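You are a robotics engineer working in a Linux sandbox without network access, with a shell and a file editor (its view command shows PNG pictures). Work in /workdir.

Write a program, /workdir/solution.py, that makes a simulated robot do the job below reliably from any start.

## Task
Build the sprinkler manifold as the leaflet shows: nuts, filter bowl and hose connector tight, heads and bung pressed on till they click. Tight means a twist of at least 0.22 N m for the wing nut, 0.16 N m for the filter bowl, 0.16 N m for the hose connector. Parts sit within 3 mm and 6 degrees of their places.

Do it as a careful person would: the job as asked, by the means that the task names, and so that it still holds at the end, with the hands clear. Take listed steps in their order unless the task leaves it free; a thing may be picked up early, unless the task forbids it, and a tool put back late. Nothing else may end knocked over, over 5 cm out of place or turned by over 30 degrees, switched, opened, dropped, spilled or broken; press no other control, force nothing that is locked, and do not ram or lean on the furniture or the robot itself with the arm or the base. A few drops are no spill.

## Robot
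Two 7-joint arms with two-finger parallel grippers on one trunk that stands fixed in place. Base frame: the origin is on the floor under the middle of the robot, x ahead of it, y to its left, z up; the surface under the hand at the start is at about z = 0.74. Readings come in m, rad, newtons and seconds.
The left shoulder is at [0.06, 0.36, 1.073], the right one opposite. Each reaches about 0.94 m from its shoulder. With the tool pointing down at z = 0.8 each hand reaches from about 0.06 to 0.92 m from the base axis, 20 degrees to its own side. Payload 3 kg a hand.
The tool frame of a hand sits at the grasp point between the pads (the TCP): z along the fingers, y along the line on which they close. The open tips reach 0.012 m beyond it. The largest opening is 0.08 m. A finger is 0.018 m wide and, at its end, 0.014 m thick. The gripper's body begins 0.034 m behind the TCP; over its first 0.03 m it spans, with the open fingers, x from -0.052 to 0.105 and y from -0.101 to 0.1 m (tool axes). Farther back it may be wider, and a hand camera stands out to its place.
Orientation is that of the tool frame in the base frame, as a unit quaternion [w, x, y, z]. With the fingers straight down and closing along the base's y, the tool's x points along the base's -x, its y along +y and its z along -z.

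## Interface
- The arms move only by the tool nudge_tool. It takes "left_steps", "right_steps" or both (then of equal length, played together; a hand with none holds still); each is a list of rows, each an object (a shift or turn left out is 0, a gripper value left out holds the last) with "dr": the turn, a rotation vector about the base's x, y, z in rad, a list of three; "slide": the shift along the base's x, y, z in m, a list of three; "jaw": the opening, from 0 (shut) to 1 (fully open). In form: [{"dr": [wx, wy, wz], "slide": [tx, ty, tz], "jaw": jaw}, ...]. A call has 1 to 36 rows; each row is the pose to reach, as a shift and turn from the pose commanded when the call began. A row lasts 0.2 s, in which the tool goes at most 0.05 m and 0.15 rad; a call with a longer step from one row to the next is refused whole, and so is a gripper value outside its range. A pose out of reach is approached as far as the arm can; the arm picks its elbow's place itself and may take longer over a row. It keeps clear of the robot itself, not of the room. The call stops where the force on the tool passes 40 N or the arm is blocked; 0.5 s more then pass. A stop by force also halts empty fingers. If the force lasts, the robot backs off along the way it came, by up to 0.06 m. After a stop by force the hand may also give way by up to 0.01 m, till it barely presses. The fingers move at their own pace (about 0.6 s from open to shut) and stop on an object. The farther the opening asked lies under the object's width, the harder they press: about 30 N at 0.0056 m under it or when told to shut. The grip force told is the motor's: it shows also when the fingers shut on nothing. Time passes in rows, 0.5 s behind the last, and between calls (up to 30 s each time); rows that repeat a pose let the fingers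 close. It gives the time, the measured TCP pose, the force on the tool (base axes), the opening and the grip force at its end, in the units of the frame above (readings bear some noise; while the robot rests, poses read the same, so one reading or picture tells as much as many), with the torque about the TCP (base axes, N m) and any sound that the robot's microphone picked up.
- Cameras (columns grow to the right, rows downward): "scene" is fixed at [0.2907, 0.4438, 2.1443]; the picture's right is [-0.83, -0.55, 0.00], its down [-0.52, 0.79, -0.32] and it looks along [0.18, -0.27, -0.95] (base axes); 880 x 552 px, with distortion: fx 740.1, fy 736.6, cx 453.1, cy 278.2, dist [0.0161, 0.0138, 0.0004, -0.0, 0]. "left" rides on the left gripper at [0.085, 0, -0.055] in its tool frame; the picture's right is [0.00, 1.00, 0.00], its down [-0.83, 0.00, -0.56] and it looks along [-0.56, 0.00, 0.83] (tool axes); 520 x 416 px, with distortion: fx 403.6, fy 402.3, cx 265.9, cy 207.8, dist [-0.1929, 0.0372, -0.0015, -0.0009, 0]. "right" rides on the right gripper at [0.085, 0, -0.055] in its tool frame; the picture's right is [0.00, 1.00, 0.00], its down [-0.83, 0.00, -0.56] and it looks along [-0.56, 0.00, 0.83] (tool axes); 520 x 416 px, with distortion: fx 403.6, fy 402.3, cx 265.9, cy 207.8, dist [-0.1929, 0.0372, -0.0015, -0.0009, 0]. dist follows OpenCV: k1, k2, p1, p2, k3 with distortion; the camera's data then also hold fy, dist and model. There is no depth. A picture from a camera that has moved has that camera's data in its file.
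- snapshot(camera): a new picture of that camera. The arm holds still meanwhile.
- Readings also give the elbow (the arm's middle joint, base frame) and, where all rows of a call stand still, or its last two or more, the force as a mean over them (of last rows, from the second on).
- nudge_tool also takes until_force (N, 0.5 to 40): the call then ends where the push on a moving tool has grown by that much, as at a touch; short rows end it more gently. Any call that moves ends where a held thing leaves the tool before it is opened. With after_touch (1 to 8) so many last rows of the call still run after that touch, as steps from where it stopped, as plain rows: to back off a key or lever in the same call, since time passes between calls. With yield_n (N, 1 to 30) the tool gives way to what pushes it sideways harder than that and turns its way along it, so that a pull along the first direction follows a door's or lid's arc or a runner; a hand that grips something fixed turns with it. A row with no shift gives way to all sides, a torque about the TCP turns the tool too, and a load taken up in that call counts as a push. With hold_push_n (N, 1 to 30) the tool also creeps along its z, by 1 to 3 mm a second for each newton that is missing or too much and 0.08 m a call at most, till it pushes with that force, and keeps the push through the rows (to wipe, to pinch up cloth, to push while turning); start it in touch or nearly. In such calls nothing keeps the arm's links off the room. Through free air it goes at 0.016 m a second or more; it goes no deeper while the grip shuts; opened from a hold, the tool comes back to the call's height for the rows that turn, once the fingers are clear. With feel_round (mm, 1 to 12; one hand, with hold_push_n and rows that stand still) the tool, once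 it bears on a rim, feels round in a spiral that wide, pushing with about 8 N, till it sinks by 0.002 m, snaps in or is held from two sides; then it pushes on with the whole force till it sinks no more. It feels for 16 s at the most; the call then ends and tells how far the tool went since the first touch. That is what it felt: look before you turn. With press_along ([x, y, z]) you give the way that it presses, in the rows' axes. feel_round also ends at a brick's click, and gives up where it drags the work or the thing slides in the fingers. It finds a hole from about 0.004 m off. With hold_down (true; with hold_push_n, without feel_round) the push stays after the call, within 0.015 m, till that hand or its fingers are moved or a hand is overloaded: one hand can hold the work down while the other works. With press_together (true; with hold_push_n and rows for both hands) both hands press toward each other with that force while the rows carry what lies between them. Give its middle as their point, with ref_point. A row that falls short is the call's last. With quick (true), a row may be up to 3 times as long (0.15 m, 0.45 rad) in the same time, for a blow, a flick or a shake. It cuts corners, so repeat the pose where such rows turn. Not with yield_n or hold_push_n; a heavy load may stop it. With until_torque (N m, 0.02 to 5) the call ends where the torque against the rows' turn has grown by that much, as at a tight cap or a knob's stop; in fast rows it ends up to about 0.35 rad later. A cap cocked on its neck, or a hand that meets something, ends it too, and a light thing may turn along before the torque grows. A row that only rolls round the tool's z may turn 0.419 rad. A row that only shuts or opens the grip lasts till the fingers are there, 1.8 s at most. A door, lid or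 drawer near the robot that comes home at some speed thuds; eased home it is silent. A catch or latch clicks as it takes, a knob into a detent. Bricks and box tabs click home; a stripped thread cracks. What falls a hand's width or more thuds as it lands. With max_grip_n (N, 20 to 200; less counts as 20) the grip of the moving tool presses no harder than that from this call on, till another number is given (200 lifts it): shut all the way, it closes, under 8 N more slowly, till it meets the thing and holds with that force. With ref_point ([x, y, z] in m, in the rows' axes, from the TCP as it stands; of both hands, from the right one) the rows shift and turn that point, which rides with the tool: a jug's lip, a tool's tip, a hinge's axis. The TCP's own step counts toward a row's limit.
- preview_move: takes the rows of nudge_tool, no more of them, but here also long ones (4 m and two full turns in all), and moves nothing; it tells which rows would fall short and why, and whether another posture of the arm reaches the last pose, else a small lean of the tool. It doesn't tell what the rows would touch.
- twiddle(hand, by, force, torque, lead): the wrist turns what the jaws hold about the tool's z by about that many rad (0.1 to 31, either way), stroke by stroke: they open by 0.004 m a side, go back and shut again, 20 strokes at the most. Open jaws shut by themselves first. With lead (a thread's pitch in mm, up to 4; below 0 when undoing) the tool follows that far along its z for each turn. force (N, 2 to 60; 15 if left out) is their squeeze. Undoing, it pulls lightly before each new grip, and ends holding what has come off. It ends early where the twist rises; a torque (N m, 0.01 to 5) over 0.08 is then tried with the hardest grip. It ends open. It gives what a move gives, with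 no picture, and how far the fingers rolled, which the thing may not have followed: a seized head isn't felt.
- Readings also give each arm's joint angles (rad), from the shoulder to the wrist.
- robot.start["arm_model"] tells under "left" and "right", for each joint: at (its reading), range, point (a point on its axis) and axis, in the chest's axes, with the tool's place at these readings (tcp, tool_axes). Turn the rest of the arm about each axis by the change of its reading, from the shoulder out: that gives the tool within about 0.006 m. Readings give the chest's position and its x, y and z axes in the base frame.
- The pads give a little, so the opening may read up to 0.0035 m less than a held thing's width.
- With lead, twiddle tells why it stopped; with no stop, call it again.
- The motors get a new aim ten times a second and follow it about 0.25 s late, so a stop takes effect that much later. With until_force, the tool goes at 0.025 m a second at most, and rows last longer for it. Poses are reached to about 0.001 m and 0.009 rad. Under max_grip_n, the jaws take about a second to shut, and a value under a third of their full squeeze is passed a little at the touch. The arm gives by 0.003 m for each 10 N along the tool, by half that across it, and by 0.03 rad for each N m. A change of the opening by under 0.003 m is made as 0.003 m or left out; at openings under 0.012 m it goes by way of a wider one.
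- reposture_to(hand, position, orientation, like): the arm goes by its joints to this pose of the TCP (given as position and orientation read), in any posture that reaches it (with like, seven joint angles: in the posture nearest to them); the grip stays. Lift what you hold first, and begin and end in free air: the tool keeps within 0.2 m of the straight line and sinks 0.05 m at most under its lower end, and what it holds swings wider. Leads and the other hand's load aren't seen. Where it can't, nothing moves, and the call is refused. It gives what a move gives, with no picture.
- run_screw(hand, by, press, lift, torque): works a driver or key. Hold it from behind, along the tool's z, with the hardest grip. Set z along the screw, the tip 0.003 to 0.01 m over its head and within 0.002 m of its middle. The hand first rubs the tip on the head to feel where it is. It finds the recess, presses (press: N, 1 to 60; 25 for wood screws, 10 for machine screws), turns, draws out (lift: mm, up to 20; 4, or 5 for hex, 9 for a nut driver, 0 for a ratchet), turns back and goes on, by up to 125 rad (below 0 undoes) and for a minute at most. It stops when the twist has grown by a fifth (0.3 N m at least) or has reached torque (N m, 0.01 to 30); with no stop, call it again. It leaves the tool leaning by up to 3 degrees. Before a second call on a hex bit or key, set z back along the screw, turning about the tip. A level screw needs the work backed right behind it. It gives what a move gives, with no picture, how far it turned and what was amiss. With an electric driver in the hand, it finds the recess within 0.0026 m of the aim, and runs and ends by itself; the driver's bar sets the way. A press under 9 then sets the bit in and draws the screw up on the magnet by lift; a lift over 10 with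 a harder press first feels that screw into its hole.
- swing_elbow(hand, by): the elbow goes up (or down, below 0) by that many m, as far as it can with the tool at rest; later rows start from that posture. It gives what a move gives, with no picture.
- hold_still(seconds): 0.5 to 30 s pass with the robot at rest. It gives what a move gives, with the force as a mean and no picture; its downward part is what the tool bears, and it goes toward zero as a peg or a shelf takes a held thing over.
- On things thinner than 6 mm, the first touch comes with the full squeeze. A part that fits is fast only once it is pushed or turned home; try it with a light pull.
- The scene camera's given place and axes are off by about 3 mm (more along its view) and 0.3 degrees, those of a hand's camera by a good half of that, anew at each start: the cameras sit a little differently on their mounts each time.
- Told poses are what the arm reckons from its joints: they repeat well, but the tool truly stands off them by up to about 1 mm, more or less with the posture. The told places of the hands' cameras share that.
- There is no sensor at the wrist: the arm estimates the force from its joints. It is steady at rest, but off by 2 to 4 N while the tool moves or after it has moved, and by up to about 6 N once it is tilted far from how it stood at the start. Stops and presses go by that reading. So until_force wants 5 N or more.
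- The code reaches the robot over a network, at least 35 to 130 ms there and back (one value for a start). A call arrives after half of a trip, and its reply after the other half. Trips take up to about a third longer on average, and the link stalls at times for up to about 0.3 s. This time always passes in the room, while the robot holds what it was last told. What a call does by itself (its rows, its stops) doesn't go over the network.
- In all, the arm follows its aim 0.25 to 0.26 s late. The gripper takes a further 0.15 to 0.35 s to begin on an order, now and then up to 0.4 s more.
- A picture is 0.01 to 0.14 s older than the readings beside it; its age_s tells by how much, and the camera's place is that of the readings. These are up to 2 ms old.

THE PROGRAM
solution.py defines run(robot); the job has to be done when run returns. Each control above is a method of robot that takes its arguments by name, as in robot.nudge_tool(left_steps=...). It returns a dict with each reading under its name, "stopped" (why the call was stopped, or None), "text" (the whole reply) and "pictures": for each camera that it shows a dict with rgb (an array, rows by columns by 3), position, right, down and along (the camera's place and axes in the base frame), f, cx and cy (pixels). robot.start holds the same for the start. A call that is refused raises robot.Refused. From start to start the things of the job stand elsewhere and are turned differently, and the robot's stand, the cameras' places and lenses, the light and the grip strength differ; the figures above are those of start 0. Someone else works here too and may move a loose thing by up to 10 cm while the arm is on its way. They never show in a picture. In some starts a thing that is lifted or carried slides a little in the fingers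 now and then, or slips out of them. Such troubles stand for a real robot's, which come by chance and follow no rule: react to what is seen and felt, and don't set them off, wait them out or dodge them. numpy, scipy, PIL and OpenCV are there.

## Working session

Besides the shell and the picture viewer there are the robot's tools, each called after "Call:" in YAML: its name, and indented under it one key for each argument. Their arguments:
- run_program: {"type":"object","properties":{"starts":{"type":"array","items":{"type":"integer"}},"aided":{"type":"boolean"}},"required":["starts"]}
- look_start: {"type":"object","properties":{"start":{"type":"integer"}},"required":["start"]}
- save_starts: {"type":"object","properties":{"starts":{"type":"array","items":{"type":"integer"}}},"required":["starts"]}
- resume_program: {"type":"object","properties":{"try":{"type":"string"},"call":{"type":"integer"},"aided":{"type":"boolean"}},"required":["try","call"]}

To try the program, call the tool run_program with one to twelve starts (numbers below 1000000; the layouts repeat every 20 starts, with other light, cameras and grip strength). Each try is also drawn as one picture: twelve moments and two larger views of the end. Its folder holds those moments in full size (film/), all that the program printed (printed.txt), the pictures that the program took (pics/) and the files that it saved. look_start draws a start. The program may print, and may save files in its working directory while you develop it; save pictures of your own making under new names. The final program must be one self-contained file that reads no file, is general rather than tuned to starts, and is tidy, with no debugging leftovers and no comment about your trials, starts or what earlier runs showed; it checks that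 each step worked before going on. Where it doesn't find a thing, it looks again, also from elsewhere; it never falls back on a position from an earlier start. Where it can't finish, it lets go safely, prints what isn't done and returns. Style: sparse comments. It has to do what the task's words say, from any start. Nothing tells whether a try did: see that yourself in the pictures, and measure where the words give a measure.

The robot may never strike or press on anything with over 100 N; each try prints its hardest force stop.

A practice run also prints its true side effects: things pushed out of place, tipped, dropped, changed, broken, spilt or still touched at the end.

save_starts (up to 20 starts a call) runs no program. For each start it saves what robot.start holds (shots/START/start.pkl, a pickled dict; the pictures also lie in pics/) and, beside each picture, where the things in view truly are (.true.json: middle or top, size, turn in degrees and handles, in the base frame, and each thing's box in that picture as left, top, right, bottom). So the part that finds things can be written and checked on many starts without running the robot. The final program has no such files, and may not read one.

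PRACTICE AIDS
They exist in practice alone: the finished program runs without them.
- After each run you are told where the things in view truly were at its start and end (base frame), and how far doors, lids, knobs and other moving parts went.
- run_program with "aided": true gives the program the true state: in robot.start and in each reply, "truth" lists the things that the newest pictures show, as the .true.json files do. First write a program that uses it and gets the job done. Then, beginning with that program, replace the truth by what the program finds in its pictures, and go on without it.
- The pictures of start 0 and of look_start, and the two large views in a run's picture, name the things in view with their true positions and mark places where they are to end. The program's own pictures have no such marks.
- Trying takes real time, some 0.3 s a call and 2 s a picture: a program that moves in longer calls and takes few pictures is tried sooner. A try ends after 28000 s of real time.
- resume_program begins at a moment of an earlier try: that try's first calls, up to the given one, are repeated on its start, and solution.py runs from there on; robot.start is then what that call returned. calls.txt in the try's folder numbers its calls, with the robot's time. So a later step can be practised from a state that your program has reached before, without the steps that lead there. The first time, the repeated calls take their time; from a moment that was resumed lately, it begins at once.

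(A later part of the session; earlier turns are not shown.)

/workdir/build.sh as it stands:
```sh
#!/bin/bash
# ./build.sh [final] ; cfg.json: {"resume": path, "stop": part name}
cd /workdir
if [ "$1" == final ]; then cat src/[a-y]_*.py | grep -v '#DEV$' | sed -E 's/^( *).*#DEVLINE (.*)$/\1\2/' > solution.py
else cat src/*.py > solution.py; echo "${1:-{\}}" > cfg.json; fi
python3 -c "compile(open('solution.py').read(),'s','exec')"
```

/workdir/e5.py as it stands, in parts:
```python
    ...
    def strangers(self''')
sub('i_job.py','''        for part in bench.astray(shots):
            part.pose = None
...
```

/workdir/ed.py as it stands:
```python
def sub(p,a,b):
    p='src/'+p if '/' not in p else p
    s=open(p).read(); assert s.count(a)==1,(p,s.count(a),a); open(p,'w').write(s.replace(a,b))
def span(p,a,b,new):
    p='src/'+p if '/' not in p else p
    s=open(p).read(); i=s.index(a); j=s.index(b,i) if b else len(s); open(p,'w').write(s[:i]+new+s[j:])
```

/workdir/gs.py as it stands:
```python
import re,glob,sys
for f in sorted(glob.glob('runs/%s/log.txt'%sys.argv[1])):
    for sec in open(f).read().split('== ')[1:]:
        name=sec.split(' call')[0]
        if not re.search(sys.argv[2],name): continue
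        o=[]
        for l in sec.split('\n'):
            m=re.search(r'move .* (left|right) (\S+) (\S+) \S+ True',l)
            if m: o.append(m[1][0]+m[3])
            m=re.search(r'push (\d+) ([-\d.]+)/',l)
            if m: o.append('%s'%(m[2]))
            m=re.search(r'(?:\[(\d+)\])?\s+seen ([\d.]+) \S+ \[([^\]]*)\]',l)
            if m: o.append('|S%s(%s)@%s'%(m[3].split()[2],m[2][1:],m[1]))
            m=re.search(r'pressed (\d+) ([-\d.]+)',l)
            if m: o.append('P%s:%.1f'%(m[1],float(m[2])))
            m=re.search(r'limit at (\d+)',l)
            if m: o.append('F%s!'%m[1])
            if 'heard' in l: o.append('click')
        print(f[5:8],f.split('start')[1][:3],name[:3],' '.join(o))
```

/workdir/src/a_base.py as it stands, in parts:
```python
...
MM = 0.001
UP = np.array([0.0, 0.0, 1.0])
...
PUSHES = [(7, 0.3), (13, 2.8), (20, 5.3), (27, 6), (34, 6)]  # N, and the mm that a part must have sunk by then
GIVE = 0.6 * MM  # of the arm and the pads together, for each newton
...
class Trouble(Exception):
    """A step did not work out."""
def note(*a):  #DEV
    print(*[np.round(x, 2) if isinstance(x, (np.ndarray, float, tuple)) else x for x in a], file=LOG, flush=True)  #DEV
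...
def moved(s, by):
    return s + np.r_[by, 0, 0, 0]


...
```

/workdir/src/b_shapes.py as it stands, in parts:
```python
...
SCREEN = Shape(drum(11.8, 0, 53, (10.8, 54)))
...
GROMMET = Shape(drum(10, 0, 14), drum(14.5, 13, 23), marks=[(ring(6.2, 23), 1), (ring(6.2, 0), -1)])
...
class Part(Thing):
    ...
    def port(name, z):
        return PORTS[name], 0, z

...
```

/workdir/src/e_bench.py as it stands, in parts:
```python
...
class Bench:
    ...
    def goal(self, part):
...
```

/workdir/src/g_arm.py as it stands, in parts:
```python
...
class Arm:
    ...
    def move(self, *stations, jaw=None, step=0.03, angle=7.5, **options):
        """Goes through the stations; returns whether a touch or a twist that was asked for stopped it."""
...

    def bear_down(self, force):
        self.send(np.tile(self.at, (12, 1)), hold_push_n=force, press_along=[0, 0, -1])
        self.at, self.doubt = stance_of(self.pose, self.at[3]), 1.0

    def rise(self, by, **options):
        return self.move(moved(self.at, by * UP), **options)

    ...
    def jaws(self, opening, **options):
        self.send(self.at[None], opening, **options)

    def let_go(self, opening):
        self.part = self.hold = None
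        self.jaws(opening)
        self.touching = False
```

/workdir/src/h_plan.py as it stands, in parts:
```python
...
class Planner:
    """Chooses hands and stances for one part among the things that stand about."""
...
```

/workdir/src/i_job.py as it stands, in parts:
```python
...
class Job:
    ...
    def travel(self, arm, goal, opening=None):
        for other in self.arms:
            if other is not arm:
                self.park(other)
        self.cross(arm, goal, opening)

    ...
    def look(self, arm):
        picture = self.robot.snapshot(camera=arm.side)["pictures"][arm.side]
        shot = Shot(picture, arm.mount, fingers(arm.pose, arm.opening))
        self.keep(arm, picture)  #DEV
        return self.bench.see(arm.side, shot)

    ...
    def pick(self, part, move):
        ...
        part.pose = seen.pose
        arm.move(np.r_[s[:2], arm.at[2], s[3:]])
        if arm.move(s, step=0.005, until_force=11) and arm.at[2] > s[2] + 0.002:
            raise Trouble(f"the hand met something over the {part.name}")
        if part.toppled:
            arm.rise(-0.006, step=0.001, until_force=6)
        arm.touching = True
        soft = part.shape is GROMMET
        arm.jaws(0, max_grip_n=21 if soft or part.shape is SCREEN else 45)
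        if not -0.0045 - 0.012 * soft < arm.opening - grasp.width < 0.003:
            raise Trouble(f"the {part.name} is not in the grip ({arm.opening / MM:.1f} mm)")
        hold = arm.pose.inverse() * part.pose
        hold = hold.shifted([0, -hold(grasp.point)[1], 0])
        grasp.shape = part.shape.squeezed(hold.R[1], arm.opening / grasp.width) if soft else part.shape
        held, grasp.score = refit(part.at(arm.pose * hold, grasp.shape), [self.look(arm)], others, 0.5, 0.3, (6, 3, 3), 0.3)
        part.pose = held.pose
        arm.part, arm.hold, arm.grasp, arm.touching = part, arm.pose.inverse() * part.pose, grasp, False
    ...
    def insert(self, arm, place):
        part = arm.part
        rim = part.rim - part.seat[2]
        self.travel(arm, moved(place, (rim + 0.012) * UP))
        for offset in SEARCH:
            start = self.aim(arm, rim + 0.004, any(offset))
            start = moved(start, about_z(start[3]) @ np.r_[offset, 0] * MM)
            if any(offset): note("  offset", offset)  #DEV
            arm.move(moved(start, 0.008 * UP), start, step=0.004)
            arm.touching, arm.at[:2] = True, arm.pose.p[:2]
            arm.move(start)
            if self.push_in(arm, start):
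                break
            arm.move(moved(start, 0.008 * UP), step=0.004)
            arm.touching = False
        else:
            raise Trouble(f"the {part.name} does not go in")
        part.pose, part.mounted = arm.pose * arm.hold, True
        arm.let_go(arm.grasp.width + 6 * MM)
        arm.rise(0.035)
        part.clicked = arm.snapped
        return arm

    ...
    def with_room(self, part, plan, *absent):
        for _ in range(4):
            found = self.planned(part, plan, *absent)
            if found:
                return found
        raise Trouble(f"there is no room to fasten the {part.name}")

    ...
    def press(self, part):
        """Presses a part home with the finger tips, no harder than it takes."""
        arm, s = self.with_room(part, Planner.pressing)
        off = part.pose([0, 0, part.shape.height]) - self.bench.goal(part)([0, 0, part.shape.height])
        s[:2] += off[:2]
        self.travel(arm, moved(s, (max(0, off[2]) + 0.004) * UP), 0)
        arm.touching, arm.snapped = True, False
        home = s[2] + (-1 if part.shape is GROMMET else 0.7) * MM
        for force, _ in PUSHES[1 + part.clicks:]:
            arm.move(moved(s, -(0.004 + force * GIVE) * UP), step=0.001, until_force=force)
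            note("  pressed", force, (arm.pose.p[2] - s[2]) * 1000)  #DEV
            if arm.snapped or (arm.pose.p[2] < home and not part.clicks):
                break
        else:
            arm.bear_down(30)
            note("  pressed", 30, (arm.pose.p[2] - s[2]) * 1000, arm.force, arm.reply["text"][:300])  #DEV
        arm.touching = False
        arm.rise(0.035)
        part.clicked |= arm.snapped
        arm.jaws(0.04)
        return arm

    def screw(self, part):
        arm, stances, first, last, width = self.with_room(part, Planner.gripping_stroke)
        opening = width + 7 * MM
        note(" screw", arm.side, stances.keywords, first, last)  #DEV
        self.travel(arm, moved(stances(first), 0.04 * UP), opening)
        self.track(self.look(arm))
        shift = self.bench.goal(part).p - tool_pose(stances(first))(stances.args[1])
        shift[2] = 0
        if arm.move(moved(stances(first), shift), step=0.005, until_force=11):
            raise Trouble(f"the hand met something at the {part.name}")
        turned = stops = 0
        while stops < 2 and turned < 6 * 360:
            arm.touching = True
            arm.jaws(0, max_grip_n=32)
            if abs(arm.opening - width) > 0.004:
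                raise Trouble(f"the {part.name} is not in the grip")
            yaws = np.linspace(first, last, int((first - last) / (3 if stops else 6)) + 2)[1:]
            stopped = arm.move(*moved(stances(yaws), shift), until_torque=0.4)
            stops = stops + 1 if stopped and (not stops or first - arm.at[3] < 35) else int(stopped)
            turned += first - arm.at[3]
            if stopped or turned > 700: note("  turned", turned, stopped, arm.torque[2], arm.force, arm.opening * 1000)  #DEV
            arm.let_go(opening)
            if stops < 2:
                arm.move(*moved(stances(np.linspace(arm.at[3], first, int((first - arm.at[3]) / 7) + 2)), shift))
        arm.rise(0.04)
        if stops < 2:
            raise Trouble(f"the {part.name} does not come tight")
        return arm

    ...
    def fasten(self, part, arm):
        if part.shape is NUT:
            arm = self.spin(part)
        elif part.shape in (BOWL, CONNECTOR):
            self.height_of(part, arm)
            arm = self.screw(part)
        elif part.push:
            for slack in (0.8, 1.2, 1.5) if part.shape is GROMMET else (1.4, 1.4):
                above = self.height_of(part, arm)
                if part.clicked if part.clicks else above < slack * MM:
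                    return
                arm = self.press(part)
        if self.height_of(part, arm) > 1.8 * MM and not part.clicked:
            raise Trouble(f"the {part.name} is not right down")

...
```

View /workdir/v/a.png

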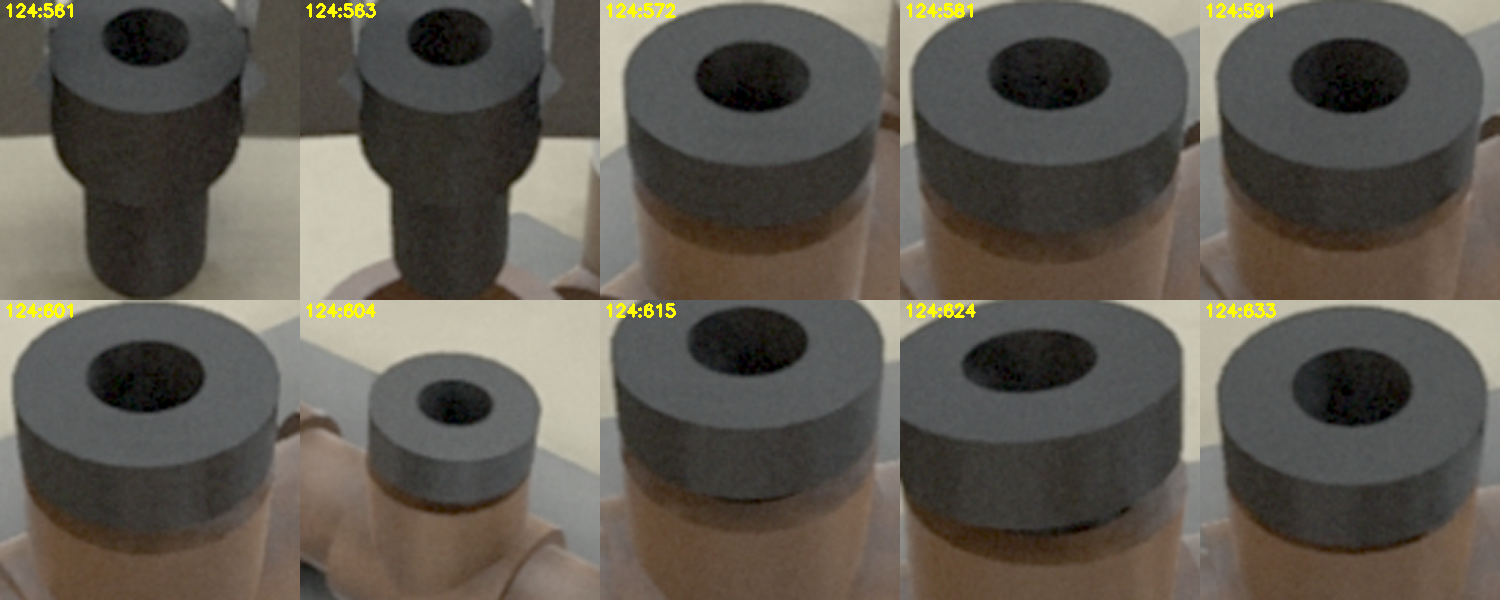

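```bash
cd /workdir && python3 gs.py '043_*' 'riser$|bung' | cut -c5-330; python3 gs.py '04[23]_*' 'head' | grep -E 'P[0-9]' | cut -c1-300; python3 gs.py '04[123]_*' 'bung|riser$' | grep -E 'P[0-9]' | cut -c1-300
```

```text
123 bun l-45/0 12.8 12.8 click 14.4 |S0.19(.75)@490
123 sho r30/0 4.0 18.8 |S0.61(.79)@670
123 med r30/0 3.2 5.3 19.0 |S0.35(.79)@691
123 lon r30/0 6.2 18.8 |S1.06(.76)@711
124 bun l-30/10 12.2 12.2 click 13.3 |S0.37(.73)@428
124 sho l30/20 3.6 19.2 |S-0.41(.76)@710
124 med r30/10 1.7 3.2 9.0 18.6 |S0.24(.79)@732
124 lon r30/30 1.3 5.7 19.0 |S-0.29(.76)@753
125 bun l-45/10 12.0 12.0 12.0 click 14.6 |S0.2(.75)@484
125 sho r30/0 4.2 6.2 19.1 |S0.8(.72)@739
125 med r15/0 2.8 5.2 18.8 |S0.91(.74)@760
125 lon r30/0 2.4 17.5 |S2.37(.69)@780 P13:1.1 P20:-0.7 |S2.43(.71)@787 P13:-0.4 |S2.53(.72)@792 |S2.18(.67)@794 |S0.54(.69)@796
126 bun l-30/10 12.2 12.2 11.9 click 13.6 |S0.72(.64)@415
126 sho r30/0 4.1 7.9 19.2 |S0.(.81)@610
126 med r30/0 5.6 18.8 |S0.48(.77)@630
126 lon r30/10 4.8 18.6 |S0.37(.79)@650
127 bun r75/10 12.2 12.2 12.2 click 13.5 |S0.15(.73)@479
127 sho r30/0 3.6 5.4 19.4 |S0.19(.71)@667
127 med r30/0 1.3 18.6 |S1.04(.75)@687
127 lon r30/10 6.0 19.2 |S0.28(.77)@707
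128 bun l60/-10 12.7 12.7 12.8 click 14.2 |S0.44(.77)@437
128 sho l-30/0 4.1 6.2 19.0 |S0.93(.74)@638
128 med r30/0 2.1 19.1 |S0.92(.72)@660
128 lon r30/0 3.9 7.7 19.2 |S1.12(.77)@681
129 bun l-30/30 12.4 12.5 12.5 click 13.9 |S0.24(.68)@430
129 sho r30/0 4.4 18.7 |S-0.06(.82)@681
129 med r15/0 3.0 4.8 19.3 |S1.05(.79)@702
129 lon r30/10 -2.1 -2.2 -2.0 -2.1 4.3 6.2 8.5 18.7 |S0.47(.78)@744
130 bun l-45/0 12.4 12.4 click 13.7 |S0.21(.74)@479
130 sho l-30/0 3.9 5.3 19.4 |S0.04(.78)@664
130 med r30/0 4.0 9.2 19.0 |S0.21(.76)@685
130 lon r30/0 4.4 6.6 18.6 |S0.79(.74)@706
131 bun r45/10 12.2 12.3 click 13.4 |S0.11(.7)@412
131 sho r30/10 0.9 6.7 18.9 |S-0.02(.8)@598
131 med r15/0 5.1 19.0 |S0.63(.76)@618
131 lon r30/10 3.1 5.9 19.0 |S0.12(.78)@639
132 bun r15/0 12.4 12.5 click 13.6 |S0.1(.76)@459
132 sho r75/20 3.6 18.7 |S-0.1(.69)@669
132 med r15/0 1.4 6.1 18.6 |S0.32(.82)@690
132 lon r30/10 4.7 19.0 |S-0.02(.81)@710
042 113 red l-15/0 4.1 5.4 click 10.1 |S2.21(.68)@None P20:-0.3 P27:-0.3 P34:-0.3 |S2.78(.79)@None P20:-0.7 P27:-0.3 P34:-0.2 |S2.43(.78)@None |S6.89(.88)@None |S4.86(.84)@None P20:-0.4 P27:-0.2 P34:-0.4 |S2.64(.78)@None P20:-0.6 P27:-0.6 P34:-0.4 |S2.66(.76)@None |S6.92(.87)@None |S5.44(.89)@None P
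042 114 gre r30/10 3.8 5.2 click 7.3 |S1.88(.69)@None P20:-0.7 P27:-1.1 P34:-1.4 |S1.41(.64)@None P20:-0.8 P27:-1.1 P34:-1.2 |S1.1(.65)@None
042 114 blu r165/-10 4.1 5.6 click 9.9 |S1.4(.77)@None P20:-1.0 P27:-1.1 P34:-1.4 |S-0.73(.64)@None
042 117 blu r15/0 3.7 5.7 click 9.7 |S1.96(.69)@None P20:0.3 P27:0.2 P34:-0.3 |S2.29(.75)@None P20:0.1 P27:-0.1 P34:-0.5 |S2.27(.76)@None |S5.03(.83)@None |S4.8(.84)@None P20:0.1 P27:0.2 P34:-0.4 |S2.36(.73)@None P20:0.1 P27:0.2 P34:0.1 |S3.19(.77)@None |S4.53(.86)@None |S4.78(.83)@None P20:-0.1 P27
042 117 red r180/-10 4.4 5.5 click 9.8 |S2.41(.75)@None P20:0.1 P27:-0.0 P34:-0.4 |S-1.61(.69)@None
042 118 blu r-45/-10 3.6 5.1 click 10.0 |S2.66(.76)@None P20:-0.9 P27:-1.3 P34:-1.6 |S1.79(.72)@None P20:-1.3 P27:-1.4 P34:-1.6 |S1.19(.73)@None
042 119 gre r45/-10 4.2 5.7 click 10.3 |S3.69(.67)@None P20:-1.0 P27:-0.9 P34:-1.1 |S0.87(.77)@None
042 119 blu l-30/0 3.4 5.1 click 9.4 |S1.37(.63)@None P20:-0.3 P27:-0.6 P34:-0.7 |S2.11(.75)@None P20:-0.7 P27:-0.7 P34:-0.6 |S1.95(.77)@None |S6.51(.86)@None |S4.46(.81)@None P20:-0.9 P27:-1.1 P34:-1.6 |S2.16(.72)@None P20:-1.1 P27:-1.3 P34:-1.2 |S1.65(.75)@None
042 120 gre l-30/0 4.0 5.2 click 10.2 |S2.17(.75)@None P20:-0.8 P27:-0.8 P34:-1.0 |S2.75(.75)@None P20:-1.3 P27:-1.1 P34:-1.2 |S2.76(.74)@None |S5.05(.81)@None |S4.99(.81)@None P20:-0.6 P27:-1.0 P34:-0.9 |S2.71(.8)@None P20:-1.0 P27:-1.1 P34:-1.1 |S0.89(.8)@None
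042 120 red r30/0 3.9 6.0 click 10.1 |S1.66(.59)@None P20:-0.8 P27:-0.9 P34:-1.0 |S0.99(.81)@None
042 121 gre l-15/10 3.4 5.1 click 9.8 |S1.88(.71)@None P20:-1.3 P27:-1.5 P34:-1.5 |S1.31(.66)@None P20:-1.4 P27:-1.5 P34:-1.7 |S0.7(.72)@None
042 121 blu r120/-10 4.5 5.8 click 10.1 |S2.75(.71)@None P20:-1.1 P27:-1.4 P34:-1.5 |S1.6(.73)@None P20:-1.2 P27:-1.6 P34:-1.8 |S0.63(.73)@None
041 103 bun r15/0 12.3 12.3 12.4 13.3 13.4 click |S0.47(.68)@426 P20:-0.2 P27:-0.3 P34:-0.2 |S-0.11(.75)@434 P20:-0.4 P27:-0.3 P34:-0.3 |S0.16(.76)@441
041 106 med r30/0 3.0 8.7 18.2 |S1.51(.74)@716 P13:-0.3 |S1.88(.75)@722 P13:-0.2 |S0.86(.74)@727
042 119 lon r30/0 2.2 4.7 12.6 19.3 |S2.04(.74)@707 P13:-0.9 |S0.43(.71)@None
043 125 lon r30/0 2.4 17.5 |S2.37(.69)@780 P13:1.1 P20:-0.7 |S2.43(.71)@787 P13:-0.4 |S2.53(.72)@792 |S2.18(.67)@794 |S0.54(.69)@796
```

```bash
cd /workdir && cat x6.py; grep -h -B3 -A3 "limit at" runs/042_*/calls.txt | head -5 | cut -c1-300; sed -n '575,582p' runs/043_start124/calls.txt | cut -c1-260
```

```text
import traceback
T0=time.time(); LIMIT=CFG.get('minutes',24)*60
_ga=Counted.__getattr__
class Over(BaseException): pass
def _limited(self,name):
    if time.time()-T0>LIMIT: note('TIME',self.n); raise SystemExit
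    return _ga(self,name)
Counted.__getattr__=_limited
def experiment(job):
    B=job.bench; n=int(os.getcwd().split('start')[-1])
    exec(CFG.get('vary',''),globals(),{'n':n,'G':globals()})
    job.attempt(job.begin,2)
    first=CFG.get('first',{}).get(str(n),1)
    for p in [B.pipe]+B.parts[first:]:
        job.checkpoint(p)
        try: job.attempt(partial(job.mount,p),6)
        except Exception: note('!!CRASH',traceback.format_exc()[-700:]); job.troubled=True
        if not p.done: note('!!FAILED',p.name)
    note('wall',round((time.time()-T0)/60,1))
575 1359.2 s nudge_tool
576 1363.2 s nudge_tool
577 1365.6 s nudge_tool
578 1370.4 s nudge_tool
579 1371.4 s nudge_tool
580 1372.7 s nudge_tool
581 1372.8 s snapshot
582 1374.0 s nudge_tool
```

```bash
cd /workdir && cp -r src src_043 && cat > e7.py <<'EOF'
from ed import *
sub('i_job.py',"max_grip_n=21 if soft or part.shape is SCREEN else 45","max_grip_n=21 if part.shape is SCREEN else 45")
span('i_job.py',"        home = s[2] + (-1 if","        arm.touching = False\n        arm.rise(0.035)\n        part.clicked |=",'''        for force, _ in PUSHES[1 + part.clicks:]:
            arm.move(moved(s, -(0.004 + force * GIVE) * UP), step=0.001, until_force=force)
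            note("  pressed", force, (arm.pose.p[2] - s[2]) * 1000)  #DEV
            if arm.snapped or (arm.pose.p[2] < s[2] + 0.7 * MM and not part.clicks):
                break
''')
sub('i_job.py',"    def screw(self, part):",'''    def push_again(self, part):
        """Takes a grommet by its flange once more and pushes it on into its port."""
        grasp = max(self.with_room(part, partial(Planner.grasps, pose=part.pose)), key=lambda grasp: grasp.merit)
        arm, s = grasp.arm, moved(grasp.stance, MM * UP)
        self.travel(arm, moved(s, 0.02 * UP), grasp.width + 9 * MM)
        if arm.move(s, step=0.005, until_force=11):
            raise Trouble(f"the hand met something at the {part.name}")
        arm.touching = True
        arm.jaws(0, max_grip_n=45)
        home = moved(s, (self.bench.goal(part).p[2] - part.pose.p[2]) * UP)
        for force, _ in PUSHES[1:-1]:
            arm.move(moved(home, -(0.004 + force * GIVE) * UP), step=0.001, until_force=force)
            note("  pressed", force, (arm.pose.p[2] - home[2]) * 1000, arm.opening * 1000)  #DEV
            if arm.pose.p[2] < home[2] - MM:
                break
        self.look(arm)  #DEV
        arm.let_go(grasp.width + 6 * MM)
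        arm.rise(0.035)
        return arm

    def screw(self, part):''')
sub('i_job.py',"                arm = self.press(part)\n","                arm = self.push_again(part) if part.shape is GROMMET else self.press(part)\n")
sub('i_job.py',"        part.pose, part.mounted = arm.pose * arm.hold, True\n","        part.pose, part.mounted = arm.pose * arm.hold, True\n        if part.shape is GROMMET: self.look(arm)  #DEV\n")
span('g_arm.py',"    def bear_down","    def rise","")
EOF
python3 e7.py && sed -i 's/for p in \[B.pipe\]+B.parts\[first:\]:/for p in [B.pipe]+B.parts[first:CFG.get("last")]:/; s/get(str(n),1)/get(str(n),CFG.get("from",1))/' x6.py && ./build.sh '{"exp":"x6.py","minutes":40,"from":7,"last":10}' && grep -n "first" x6.py; cat src/e_bench.py | sed -n 1,75p
```

```text
13:    first=CFG.get('first',{}).get(str(n),CFG.get("from",1))
14:    for p in [B.pipe]+B.parts[first:CFG.get("last")]:
# ---------------------------------------------------------------- what is known of the bench

class Bench:
    def __init__(self):
        self.slab = Thing("slab", SLAB, None, "pale")
        self.block = Thing("riser block", BLOCK, None, "wood")
        self.frame = Pose([0.72, 0, MAT_Z], about_z(-90))
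        self.parts = parts_in_order()
        self.pipe = self.parts[0]
        self.tints = {}
        self.snags = []  # stances in which something went wrong

    @property
    def lead(self):
        """The thing by which the assembly is followed."""
        return self.pipe if self.pipe.mounted else self.slab

    def things(self, *but):
        things = [self.slab, self.block, *self.parts]
        if self.slab.pose:
            things.append(Thing("leaflet", LEAFLET, self.frame))
        return [thing for thing in things if thing.pose and thing.name not in [other.name for other in but]]

    def obstacles(self, *but):
        return self.things(*but) + [Thing("mat", MAT, self.frame), Thing("table", TABLE, self.frame)]

    def loose(self):
        return [part for part in self.parts if not part.mounted]

    def under(self, head):
        return next(part for part in self.parts if part.is_riser and part.seat[0] == head.seat[0])

    def goal(self, part):
        base = self.slab.pose * Pose([0, 0, SLAB_TOP * MM])
        if part.shape is PIPE:
            return base
        if part.shape is HEAD and self.under(part).mounted:
            foot = self.under(part).pose(part.seat - self.under(part).seat)
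        else:
            foot = (base if part.shape is NUT else self.pipe.pose)(part.seat)
        return Pose(foot, about_z(base.yaw + 90))

    def see(self, camera, shot):
        """Adds colour classes to a shot, with the mat as the reference."""
        grid = np.stack(np.meshgrid(*[np.arange(1.5, n, 4) for n in shot.size]), -1)
        u, v, _ = cv2.resize(self.frame.inverse()(shot.ground(grid, TABLE_Z)), shot.size).transpose(2, 0, 1)
        shot.bench = (np.abs(u) < 0.62) & (v > (-0.208 if self.slab.pose else -0.3)) & (v < 0.45)
        soft = cv2.GaussianBlur(shot.rgb.astype(np.float32), (0, 0), 0.8) + 8
        bare = soft[(np.abs(u) < 0.43) & (np.abs(v) < 0.18) & ~shot.draw(self.things() + shot.blinds, 5)][::5]
        if camera in self.tints:
            bare = unclipped(bare, self.tints[camera])
            bare = bare[np.ptp(np.log(bare / self.tints[camera]), axis=1) < 0.09]
        else:
            sound = bare[bare.max(1) < WHITE]
            bare = unclipped(bare, np.median(sound[sound[:, 0] >= np.percentile(sound[:, 0], 85)], axis=0))
            bare = bare[bare[:, 1] >= np.median(bare[:, 1])]
        if len(bare) > 500 or camera not in self.tints:
            self.tints[camera] = np.median(bare[bare[:, 1] >= np.percentile(bare[:, 1], 20)], axis=0)
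        shot.colours = colour_classes(unclipped(soft, self.tints[camera]), self.tints[camera])
        return shot

    def astray(self, shots):
        """Loose parts that the shots should show but don't."""
        gone = []
        for part in (part for part in self.loose() if part.pose):
            views = [shot.shows(part, self.things(part)) for shot in shots if shot.faces(part)]
            views = [colour for colour, visible in views if visible > 0.7]
            if views and min(views) < 0.15:
                gone.append(part)
                note("  astray", part.name, views)  #DEV
        return gone

    def stud(self, nut, shot, load=()):
        """How far a nut's stud is seen from where it is thought to be, and how well it is seen."""
        stud = Thing("stud", STUD, self.goal(nut))
```

Call:
run_program:
  starts: [113,115,117,118,119,124,125,129,132]

```text
start 113: the program ran to its end; ended at 286 s after 125 calls; force stops 0; side effects: none; picture: runs/044_start113/film.png
truly, at the start (base frame, m): manifold pipe middle [0.616, 0.134, 0.775], turned -87.0 degrees; rubber grommet middle [0.672, -0.364, 0.763], turned -151.0 degrees; long riser middle [0.807, -0.196, 0.818], turned -85.0 degrees; rubber grommet middle [0.699, -0.227, 0.763], turned 72.0 degrees; short riser middle [0.793, -0.099, 0.792], turned -79.0 degrees; rubber grommet middle [0.703, -0.292, 0.763], turned 2.0 degrees; medium riser middle [0.801, -0.136, 0.808], turned -85.0 degrees; filter screen middle [0.625, 0.477, 0.779], turned 155.0 degrees; wing nut middle [0.755, 0.292, 0.759], turned -172.0 degrees; wing nut middle [0.578, 0.454, 0.759], turned -5.0 degrees; red sprinkler head middle [0.654, -0.103, 0.765], turned -178.0 degrees; green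 sprinkler head middle [0.624, -0.274, 0.765], turned -167.0 degrees; blue sprinkler head middle [0.728, -0.123, 0.765], turned -67.0 degrees; filter bowl middle [0.705, 0.386, 0.773], turned -5.0 degrees; hose connector middle [0.68, 0.319, 0.768], turned 5.0 degrees; flushing bung middle [0.745, 0.464, 0.765], turned 100.0 degrees
truly, at the end (base frame, m): manifold pipe middle [0.732, 0.091, 0.8], turned -85.0 degrees; rubber grommet middle [0.742, 0.113, 0.821], turned 112.0 degrees; long riser middle [0.807, -0.196, 0.818], turned -85.0 degrees; rubber grommet middle [0.753, 0.004, 0.821], turned 96.0 degrees; short riser middle [0.793, -0.099, 0.792], turned -79.0 degrees; rubber grommet middle [0.748, 0.058, 0.821], turned -90.0 degrees; medium riser middle [0.801, -0.136, 0.808], turned -85.0 degrees; filter screen middle [0.625, 0.477, 0.779], turned 155.0 degrees; wing nut middle [0.755, 0.292, 0.759], turned -172.0 degrees; wing nut middle [0.578, 0.454, 0.759], turned -5.0 degrees; red sprinkler head middle [0.654, -0.103, 0.765], turned -178.0 degrees; green sprinkler head middle [0.624, -0.274, 0.765], turned -167.0 degrees; blue sprinkler head middle [0.728, -0.123, 0.765], turned -67.0 degrees; filter bowl middle [0.705, 0.386, 0.773], turned -5.0 degrees; flushing bung middle [0.745, 0.464, 0.765], turned 100.0 degrees
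The bung is pressed down, but no click was heard.
The green head is pressed down, but no click was heard.
The blue head is pressed down, but no click was heard.
The red head is pressed down, but no click was heard.

start 115: the program ran to its end; ended at 280 s after 125 calls; force stops 0; side effects: none; picture: runs/044_start115/film.png
truly, at the start (base frame, m): manifold pipe middle [0.649, 0.114, 0.775], turned -90.0 degrees; rubber grommet middle [0.769, -0.312, 0.763], turned -70.0 degrees; long riser middle [0.83, -0.181, 0.818], turned -90.0 degrees; rubber grommet middle [0.617, -0.309, 0.763], turned -91.0 degrees; short riser middle [0.598, -0.163, 0.792], turned 93.0 degrees; rubber grommet middle [0.843, -0.298, 0.763], turned 22.0 degrees; medium riser middle [0.83, -0.121, 0.808], turned -90.0 degrees; filter screen middle [0.722, 0.489, 0.779], turned -109.0 degrees; wing nut middle [0.718, 0.141, 0.759], turned -97.0 degrees; wing nut middle [0.649, 0.465, 0.759], turned -55.0 degrees; red sprinkler head middle [0.919, -0.275, 0.765], turned -13.0 degrees; green sprinkler head middle [0.779, -0.086, 0.765], turned 92.0 degrees; blue sprinkler head middle [0.607, -0.261, 0.765], turned 79.0 degrees; filter bowl middle [0.782, 0.481, 0.773], turned 19.0 degrees; hose connector middle [0.793, 0.355, 0.768], turned -41.0 degrees; flushing bung middle [0.668, 0.521, 0.765], turned 147.0 degrees
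truly, at the end (base frame, m): manifold pipe middle [0.784, 0.113, 0.8], turned -91.0 degrees; rubber grommet middle [0.797, 0.08, 0.821], turned -128.0 degrees; long riser middle [0.83, -0.181, 0.818], turned -90.0 degrees; rubber grommet middle [0.796, 0.024, 0.821], turned 143.0 degrees; short riser middle [0.598, -0.163, 0.792], turned 93.0 degrees; rubber grommet middle [0.798, 0.135, 0.821], turned -36.0 degrees; medium riser middle [0.83, -0.121, 0.808], turned -90.0 degrees; filter screen middle [0.722, 0.489, 0.779], turned -109.0 degrees; wing nut middle [0.718, 0.141, 0.759], turned -97.0 degrees; wing nut middle [0.649, 0.465, 0.759], turned -55.0 degrees; red sprinkler head middle [0.919, -0.275, 0.765], turned -13.0 degrees; green sprinkler head middle [0.779, -0.086, 0.765], turned 92.0 degrees; filter bowl middle [0.782, 0.481, 0.773], turned 19.0 degrees; hose connector middle [0.793, 0.355, 0.768], turned -41.0 degrees; flushing bung middle [0.668, 0.521, 0.765], turned 147.0 degrees
The bung is pressed down, but no click was heard.
The green head is pressed down, but no click was heard.
The blue head is pressed down, but no click was heard.
The red head is pressed down, but no click was heard.

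start 117: the program ran to its end; ended at 290 s after 131 calls; force stops 0; side effects: none; picture: runs/044_start117/film.png
truly, at the start (base frame, m): manifold pipe middle [0.671, -0.072, 0.775], turned -95.0 degrees; rubber grommet middle [0.7, -0.281, 0.763], turned -119.0 degrees; long riser middle [0.825, -0.382, 0.818], turned -95.0 degrees; rubber grommet middle [0.753, -0.357, 0.763], turned 178.0 degrees; short riser middle [0.863, -0.498, 0.792], turned -27.0 degrees; rubber grommet middle [0.647, -0.357, 0.763], turned -116.0 degrees; medium riser middle [0.831, -0.322, 0.808], turned -95.0 degrees; filter screen middle [0.811, 0.12, 0.779], turned 47.0 degrees; wing nut middle [0.717, 0.141, 0.759], turned -65.0 degrees; wing nut middle [0.67, 0.157, 0.759], turned 123.0 degrees; red sprinkler head middle [0.623, -0.517, 0.765], turned 22.0 degrees; green sprinkler head middle [0.763, -0.516, 0.765], turned 148.0 degrees; blue sprinkler head middle [0.695, -0.388, 0.765], turned 74.0 degrees; filter bowl middle [0.847, 0.32, 0.773], turned 7.0 degrees; hose connector middle [0.782, 0.334, 0.768], turned -46.0 degrees; flushing bung middle [0.664, 0.246, 0.765], turned 78.0 degrees
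truly, at the end (base frame, m): manifold pipe middle [0.806, -0.085, 0.8], turned -96.0 degrees; rubber grommet middle [0.809, -0.175, 0.821], turned -84.0 degrees; long riser middle [0.825, -0.382, 0.818], turned -95.0 degrees; rubber grommet middle [0.815, -0.12, 0.821], turned -169.0 degrees; short riser middle [0.863, -0.498, 0.792], turned -27.0 degrees; rubber grommet middle [0.821, -0.066, 0.821], turned 143.0 degrees; medium riser middle [0.831, -0.322, 0.808], turned -95.0 degrees; filter screen middle [0.811, 0.12, 0.779], turned 47.0 degrees; wing nut middle [0.717, 0.141, 0.759], turned -65.0 degrees; wing nut middle [0.67, 0.157, 0.759], turned 123.0 degrees; red sprinkler head middle [0.623, -0.517, 0.765], turned 22.0 degrees; green sprinkler head middle [0.763, -0.516, 0.765], turned 148.0 degrees; blue sprinkler head middle [0.695, -0.388, 0.765], turned 74.0 degrees; filter bowl middle [0.847, 0.32, 0.773], turned 7.0 degrees; hose connector middle [0.782, 0.334, 0.768], turned -46.0 degrees; flushing bung middle [0.664, 0.246, 0.765], turned 78.0 degrees
the medium riser's grommet is not where it was
The bung is pressed down, but no click was heard.
The green head is pressed down, but no click was heard.
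The blue head is pressed down, but no click was heard.
The red head is pressed down, but no click was heard.

start 118: the program ran to its end; ended at 321 s after 143 calls; force stops 0; side effects: none; picture: runs/044_start118/film.png
truly, at the start (base frame, m): manifold pipe middle [0.574, 0.127, 0.775], turned 96.0 degrees; rubber grommet middle [0.685, -0.122, 0.763], turned -17.0 degrees; long riser middle [0.767, -0.186, 0.818], turned -88.0 degrees; rubber grommet middle [0.618, -0.154, 0.763], turned -137.0 degrees; short riser middle [0.778, -0.285, 0.792], turned -100.0 degrees; rubber grommet middle [0.549, -0.194, 0.763], turned 171.0 degrees; medium riser middle [0.765, -0.126, 0.808], turned -88.0 degrees; filter screen middle [0.72, 0.423, 0.779], turned -114.0 degrees; wing nut middle [0.706, 0.337, 0.759], turned -98.0 degrees; wing nut middle [0.548, 0.352, 0.759], turned -178.0 degrees; red sprinkler head middle [0.803, -0.329, 0.765], turned 42.0 degrees; green sprinkler head middle [0.841, -0.263, 0.765], turned 85.0 degrees; blue sprinkler head middle [0.571, -0.335, 0.765], turned -93.0 degrees; filter bowl middle [0.582, 0.443, 0.773], turned 14.0 degrees; hose connector middle [0.716, 0.491, 0.768], turned -168.0 degrees; flushing bung middle [0.798, 0.507, 0.765], turned 62.0 degrees
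truly, at the end (base frame, m): manifold pipe middle [0.709, 0.107, 0.8], turned -88.0 degrees; rubber grommet middle [0.721, 0.129, 0.821], turned -8.0 degrees; long riser middle [0.767, -0.186, 0.818], turned -88.0 degrees; rubber grommet middle [0.723, 0.073, 0.821], turned -123.0 degrees; short riser middle [0.778, -0.285, 0.792], turned -100.0 degrees; rubber grommet middle [0.725, 0.018, 0.821], turned 176.0 degrees; medium riser middle [0.765, -0.126, 0.808], turned -88.0 degrees; filter screen middle [0.72, 0.423, 0.779], turned -114.0 degrees; wing nut middle [0.706, 0.337, 0.759], turned -98.0 degrees; wing nut middle [0.548, 0.352, 0.759], turned -178.0 degrees; red sprinkler head middle [0.803, -0.329, 0.765], turned 42.0 degrees; green sprinkler head middle [0.841, -0.263, 0.765], turned 85.0 degrees; blue sprinkler head middle [0.571, -0.335, 0.765], turned -93.0 degrees; filter bowl middle [0.582, 0.443, 0.773], turned 14.0 degrees; hose connector middle [0.716, 0.491, 0.768], turned -168.0 degrees
the long riser's grommet is not in the grip (0.0 mm)
the long riser's grommet is not where it was
The bung is pressed down, but no click was heard.
The green head is pressed down, but no click was heard.
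The blue head is pressed down, but no click was heard.
The red head is pressed down, but no click was heard.

start 119: the program ran to its end; ended at 266 s after 117 calls; force stops 0; side effects: none; picture: runs/044_start119/film.png
truly, at the start (base frame, m): manifold pipe middle [0.519, 0.035, 0.775], turned -89.0 degrees; rubber grommet middle [0.556, -0.373, 0.763], turned -95.0 degrees; long riser middle [0.708, -0.255, 0.818], turned -89.0 degrees; rubber grommet middle [0.643, -0.329, 0.763], turned -172.0 degrees; short riser middle [0.645, -0.244, 0.792], turned -155.0 degrees; rubber grommet middle [0.554, -0.17, 0.763], turned -151.0 degrees; medium riser middle [0.707, -0.195, 0.808], turned -89.0 degrees; filter screen middle [0.482, 0.365, 0.779], turned -28.0 degrees; wing nut middle [0.733, 0.44, 0.759], turned 17.0 degrees; wing nut middle [0.493, 0.3, 0.759], turned 164.0 degrees; red sprinkler head middle [0.735, -0.384, 0.765], turned -174.0 degrees; green sprinkler head middle [0.504, -0.347, 0.765], turned 74.0 degrees; blue sprinkler head middle [0.495, -0.186, 0.765], turned 176.0 degrees; filter bowl middle [0.622, 0.327, 0.773], turned -143.0 degrees; hose connector middle [0.62, 0.421, 0.768], turned 86.0 degrees; flushing bung middle [0.525, 0.246, 0.765], turned 5.0 degrees
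truly, at the end (base frame, m): manifold pipe middle [0.654, 0.039, 0.8], turned -89.0 degrees; rubber grommet middle [0.665, 0.06, 0.821], turned -80.0 degrees; long riser middle [0.708, -0.255, 0.818], turned -89.0 degrees; rubber grommet middle [0.669, -0.049, 0.821], turned -173.0 degrees; short riser middle [0.645, -0.244, 0.792], turned -155.0 degrees; rubber grommet middle [0.667, 0.004, 0.821], turned -143.0 degrees; medium riser middle [0.707, -0.195, 0.808], turned -89.0 degrees; filter screen middle [0.482, 0.365, 0.779], turned -28.0 degrees; wing nut middle [0.733, 0.44, 0.759], turned 17.0 degrees; wing nut middle [0.493, 0.3, 0.759], turned 164.0 degrees; red sprinkler head middle [0.735, -0.384, 0.765], turned -174.0 degrees; green sprinkler head middle [0.504, -0.347, 0.765], turned 74.0 degrees; blue sprinkler head middle [0.495, -0.186, 0.765], turned 176.0 degrees; filter bowl middle [0.622, 0.327, 0.773], turned -143.0 degrees; hose connector middle [0.62, 0.421, 0.768], turned 86.0 degrees; flushing bung middle [0.525, 0.246, 0.765], turned 5.0 degrees
The bung is pressed down, but no click was heard.
The green head is pressed down, but no click was heard.
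The blue head is pressed down, but no click was heard.
The red head is pressed down, but no click was heard.

start 124: the program ran to its end; ended at 311 s after 133 calls; force stops 0; side effects: none; picture: runs/044_start124/film.png
truly, at the start (base frame, m): manifold pipe middle [0.648, 0.117, 0.775], turned -89.0 degrees; rubber grommet middle [0.655, -0.217, 0.763], turned -25.0 degrees; long riser middle [0.834, -0.175, 0.818], turned -89.0 degrees; rubber grommet middle [0.683, -0.321, 0.763], turned 79.0 degrees; short riser middle [0.784, -0.086, 0.792], turned -91.0 degrees; rubber grommet middle [0.725, -0.108, 0.763], turned 90.0 degrees; medium riser middle [0.833, -0.115, 0.808], turned -89.0 degrees; filter screen middle [0.606, 0.402, 0.779], turned -73.0 degrees; wing nut middle [0.616, 0.352, 0.759], turned -15.0 degrees; wing nut middle [0.802, 0.52, 0.759], turned -68.0 degrees; red sprinkler head middle [0.629, -0.134, 0.765], turned 135.0 degrees; green sprinkler head middle [0.736, -0.219, 0.765], turned -169.0 degrees; blue sprinkler head middle [0.856, -0.293, 0.765], turned 59.0 degrees; filter bowl middle [0.9, 0.511, 0.773], turned -34.0 degrees; hose connector middle [0.66, 0.48, 0.768], turned -2.0 degrees; flushing bung middle [0.711, 0.475, 0.765], turned -91.0 degrees
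truly, at the end (base frame, m): manifold pipe middle [0.783, 0.118, 0.8], turned -90.0 degrees; rubber grommet middle [0.796, 0.029, 0.821], turned -7.0 degrees; long riser middle [0.834, -0.175, 0.818], turned -89.0 degrees; rubber grommet middle [0.796, 0.14, 0.821], turned 96.0 degrees; short riser middle [0.784, -0.086, 0.792], turned -91.0 degrees; rubber grommet middle [0.796, 0.084, 0.821], turned 99.0 degrees; medium riser middle [0.833, -0.115, 0.808], turned -89.0 degrees; filter screen middle [0.606, 0.402, 0.779], turned -73.0 degrees; wing nut middle [0.616, 0.352, 0.759], turned -15.0 degrees; wing nut middle [0.802, 0.52, 0.759], turned -68.0 degrees; red sprinkler head middle [0.629, -0.134, 0.765], turned 135.0 degrees; green sprinkler head middle [0.736, -0.219, 0.765], turned -169.0 degrees; blue sprinkler head middle [0.856, -0.293, 0.765], turned 59.0 degrees; filter bowl middle [0.9, 0.511, 0.773], turned -34.0 degrees; hose connector middle [0.66, 0.48, 0.768], turned -2.0 degrees; flushing bung middle [0.711, 0.475, 0.765], turned -91.0 degrees
The bung is pressed down, but no click was heard.
The green head is pressed down, but no click was heard.
The blue head is pressed down, but no click was heard.
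The red head is pressed down, but no click was heard.

start 125: the program ran to its end; ended at 344 s after 159 calls; force stops 0; side effects: none; picture: runs/044_start125/film.png
truly, at the start (base frame, m): manifold pipe middle [0.536, 0.035, 0.775], turned 84.0 degrees; rubber grommet middle [0.596, -0.31, 0.763], turned -24.0 degrees; long riser middle [0.721, -0.312, 0.818], turned -93.0 degrees; rubber grommet middle [0.51, -0.359, 0.763], turned -87.0 degrees; short riser middle [0.649, -0.418, 0.792], turned 97.0 degrees; rubber grommet middle [0.597, -0.432, 0.763], turned 159.0 degrees; medium riser middle [0.724, -0.252, 0.808], turned -93.0 degrees; filter screen middle [0.548, 0.338, 0.779], turned 158.0 degrees; wing nut middle [0.587, 0.407, 0.759], turned 42.0 degrees; wing nut middle [0.555, 0.276, 0.759], turned 166.0 degrees; red sprinkler head middle [0.712, -0.552, 0.752], turned -11.0 degrees; green sprinkler head middle [0.562, -0.195, 0.765], turned -68.0 degrees; blue sprinkler head middle [0.523, -0.416, 0.765], turned -38.0 degrees; filter bowl middle [0.716, 0.224, 0.773], turned -13.0 degrees; hose connector middle [0.65, 0.368, 0.768], turned -1.0 degrees; flushing bung middle [0.731, 0.393, 0.765], turned 72.0 degrees
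truly, at the end (base frame, m): manifold pipe middle [0.69, -0.016, 0.8], turned -92.0 degrees; rubber grommet middle [0.7, -0.105, 0.821], turned 52.0 degrees; long riser middle [0.721, -0.312, 0.818], turned -93.0 degrees; rubber grommet middle [0.705, 0.004, 0.821], turned -43.0 degrees; short riser middle [0.649, -0.418, 0.792], turned 97.0 degrees; rubber grommet middle [0.702, -0.05, 0.821], turned -128.0 degrees; medium riser middle [0.724, -0.252, 0.808], turned -93.0 degrees; filter screen middle [0.548, 0.338, 0.779], turned 158.0 degrees; wing nut middle [0.587, 0.407, 0.759], turned 42.0 degrees; wing nut middle [0.555, 0.276, 0.759], turned 166.0 degrees; red sprinkler head middle [0.712, -0.552, 0.752], turned -11.0 degrees; green sprinkler head middle [0.562, -0.195, 0.765], turned -68.0 degrees; blue sprinkler head middle [0.523, -0.416, 0.765], turned -38.0 degrees; filter bowl middle [0.716, 0.224, 0.773], turned -13.0 degrees; hose connector middle [0.65, 0.368, 0.768], turned -1.0 degrees; flushing bung middle [0.731, 0.393, 0.765], turned 72.0 degrees
the short riser's grommet is not where it was
The bung is pressed down, but no click was heard.
The green head is pressed down, but no click was heard.
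The blue head is pressed down, but no click was heard.
The red head is pressed down, but no click was heard.

start 129: the program ran to its end; ended at 314 s after 138 calls; force stops 0; side effects: none; picture: runs/044_start129/film.png
truly, at the start (base frame, m): manifold pipe middle [0.627, -0.019, 0.775], turned -88.0 degrees; rubber grommet middle [0.597, -0.453, 0.763], turned 142.0 degrees; long riser middle [0.819, -0.307, 0.818], turned -88.0 degrees; rubber grommet middle [0.612, -0.224, 0.763], turned -17.0 degrees; short riser middle [0.737, -0.415, 0.792], turned -128.0 degrees; rubber grommet middle [0.776, -0.476, 0.753], turned -32.0 degrees; medium riser middle [0.817, -0.247, 0.808], turned -88.0 degrees; filter screen middle [0.569, 0.274, 0.779], turned 141.0 degrees; wing nut middle [0.717, 0.259, 0.759], turned 5.0 degrees; wing nut middle [0.768, 0.252, 0.759], turned -23.0 degrees; red sprinkler head middle [0.86, -0.505, 0.753], turned 75.0 degrees; green sprinkler head middle [0.634, -0.387, 0.765], turned 17.0 degrees; blue sprinkler head middle [0.728, -0.238, 0.765], turned -21.0 degrees; filter bowl middle [0.608, 0.203, 0.773], turned 27.0 degrees; hose connector middle [0.747, 0.389, 0.768], turned 118.0 degrees; flushing bung middle [0.607, 0.354, 0.765], turned 153.0 degrees
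truly, at the end (base frame, m): manifold pipe middle [0.762, -0.015, 0.8], turned -87.0 degrees; rubber grommet middle [0.779, -0.103, 0.821], turned -171.0 degrees; long riser middle [0.819, -0.307, 0.818], turned -88.0 degrees; rubber grommet middle [0.777, -0.048, 0.821], turned 6.0 degrees; short riser middle [0.737, -0.415, 0.792], turned -128.0 degrees; rubber grommet middle [0.775, 0.007, 0.821], turned 5.0 degrees; medium riser middle [0.817, -0.247, 0.808], turned -88.0 degrees; red sprinkler head middle [0.86, -0.505, 0.753], turned 75.0 degrees; green sprinkler head middle [0.634, -0.387, 0.765], turned 17.0 degrees; blue sprinkler head middle [0.728, -0.238, 0.765], turned -21.0 degrees; filter bowl middle [0.608, 0.203, 0.773], turned 27.0 degrees
The bung is pressed down, but no click was heard.
The green head is pressed down, but no click was heard.
The blue head is pressed down, but no click was heard.
The red head is pressed down, but no click was heard.

start 132: the program ran to its end; ended at 274 s after 118 calls; force stops 0; side effects: none; picture: runs/044_start132/film.png
truly, at the start (base frame, m): manifold pipe middle [0.636, 0.039, 0.775], turned 99.0 degrees; rubber grommet middle [0.723, -0.261, 0.763], turned 155.0 degrees; long riser middle [0.835, -0.304, 0.818], turned -89.0 degrees; rubber grommet middle [0.631, -0.204, 0.763], turned -65.0 degrees; short riser middle [0.795, -0.309, 0.792], turned 106.0 degrees; rubber grommet middle [0.805, -0.454, 0.763], turned 0.0 degrees; medium riser middle [0.834, -0.244, 0.808], turned -89.0 degrees; filter screen middle [0.665, 0.266, 0.779], turned -70.0 degrees; wing nut middle [0.845, 0.398, 0.759], turned -122.0 degrees; wing nut middle [0.656, 0.344, 0.759], turned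 12.0 degrees; red sprinkler head middle [0.908, -0.386, 0.765], turned 109.0 degrees; green sprinkler head middle [0.665, -0.419, 0.765], turned -64.0 degrees; blue sprinkler head middle [0.745, -0.357, 0.765], turned 75.0 degrees; filter bowl middle [0.905, 0.369, 0.773], turned -127.0 degrees; hose connector middle [0.784, 0.264, 0.768], turned -5.0 degrees; flushing bung middle [0.768, 0.347, 0.765], turned -145.0 degrees
truly, at the end (base frame, m): manifold pipe middle [0.78, -0.012, 0.8], turned -89.0 degrees; rubber grommet middle [0.794, -0.045, 0.821], turned 173.0 degrees; long riser middle [0.835, -0.304, 0.818], turned -89.0 degrees; rubber grommet middle [0.795, -0.1, 0.821], turned -39.0 degrees; short riser middle [0.795, -0.309, 0.792], turned 106.0 degrees; rubber grommet middle [0.792, 0.01, 0.821], turned -37.0 degrees; medium riser middle [0.834, -0.244, 0.808], turned -89.0 degrees; wing nut middle [0.845, 0.398, 0.759], turned -122.0 degrees; red sprinkler head middle [0.908, -0.386, 0.765], turned 109.0 degrees; green sprinkler head middle [0.665, -0.419, 0.765], turned -64.0 degrees; blue sprinkler head middle [0.745, -0.357, 0.765], turned 75.0 degrees; filter bowl middle [0.905, 0.369, 0.773], turned -127.0 degrees
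The bung is pressed down, but no click was heard.
The green head is pressed down, but no click was heard.
The blue head is pressed down, but no click was heard.
The red head is pressed down, but no click was heard.
```

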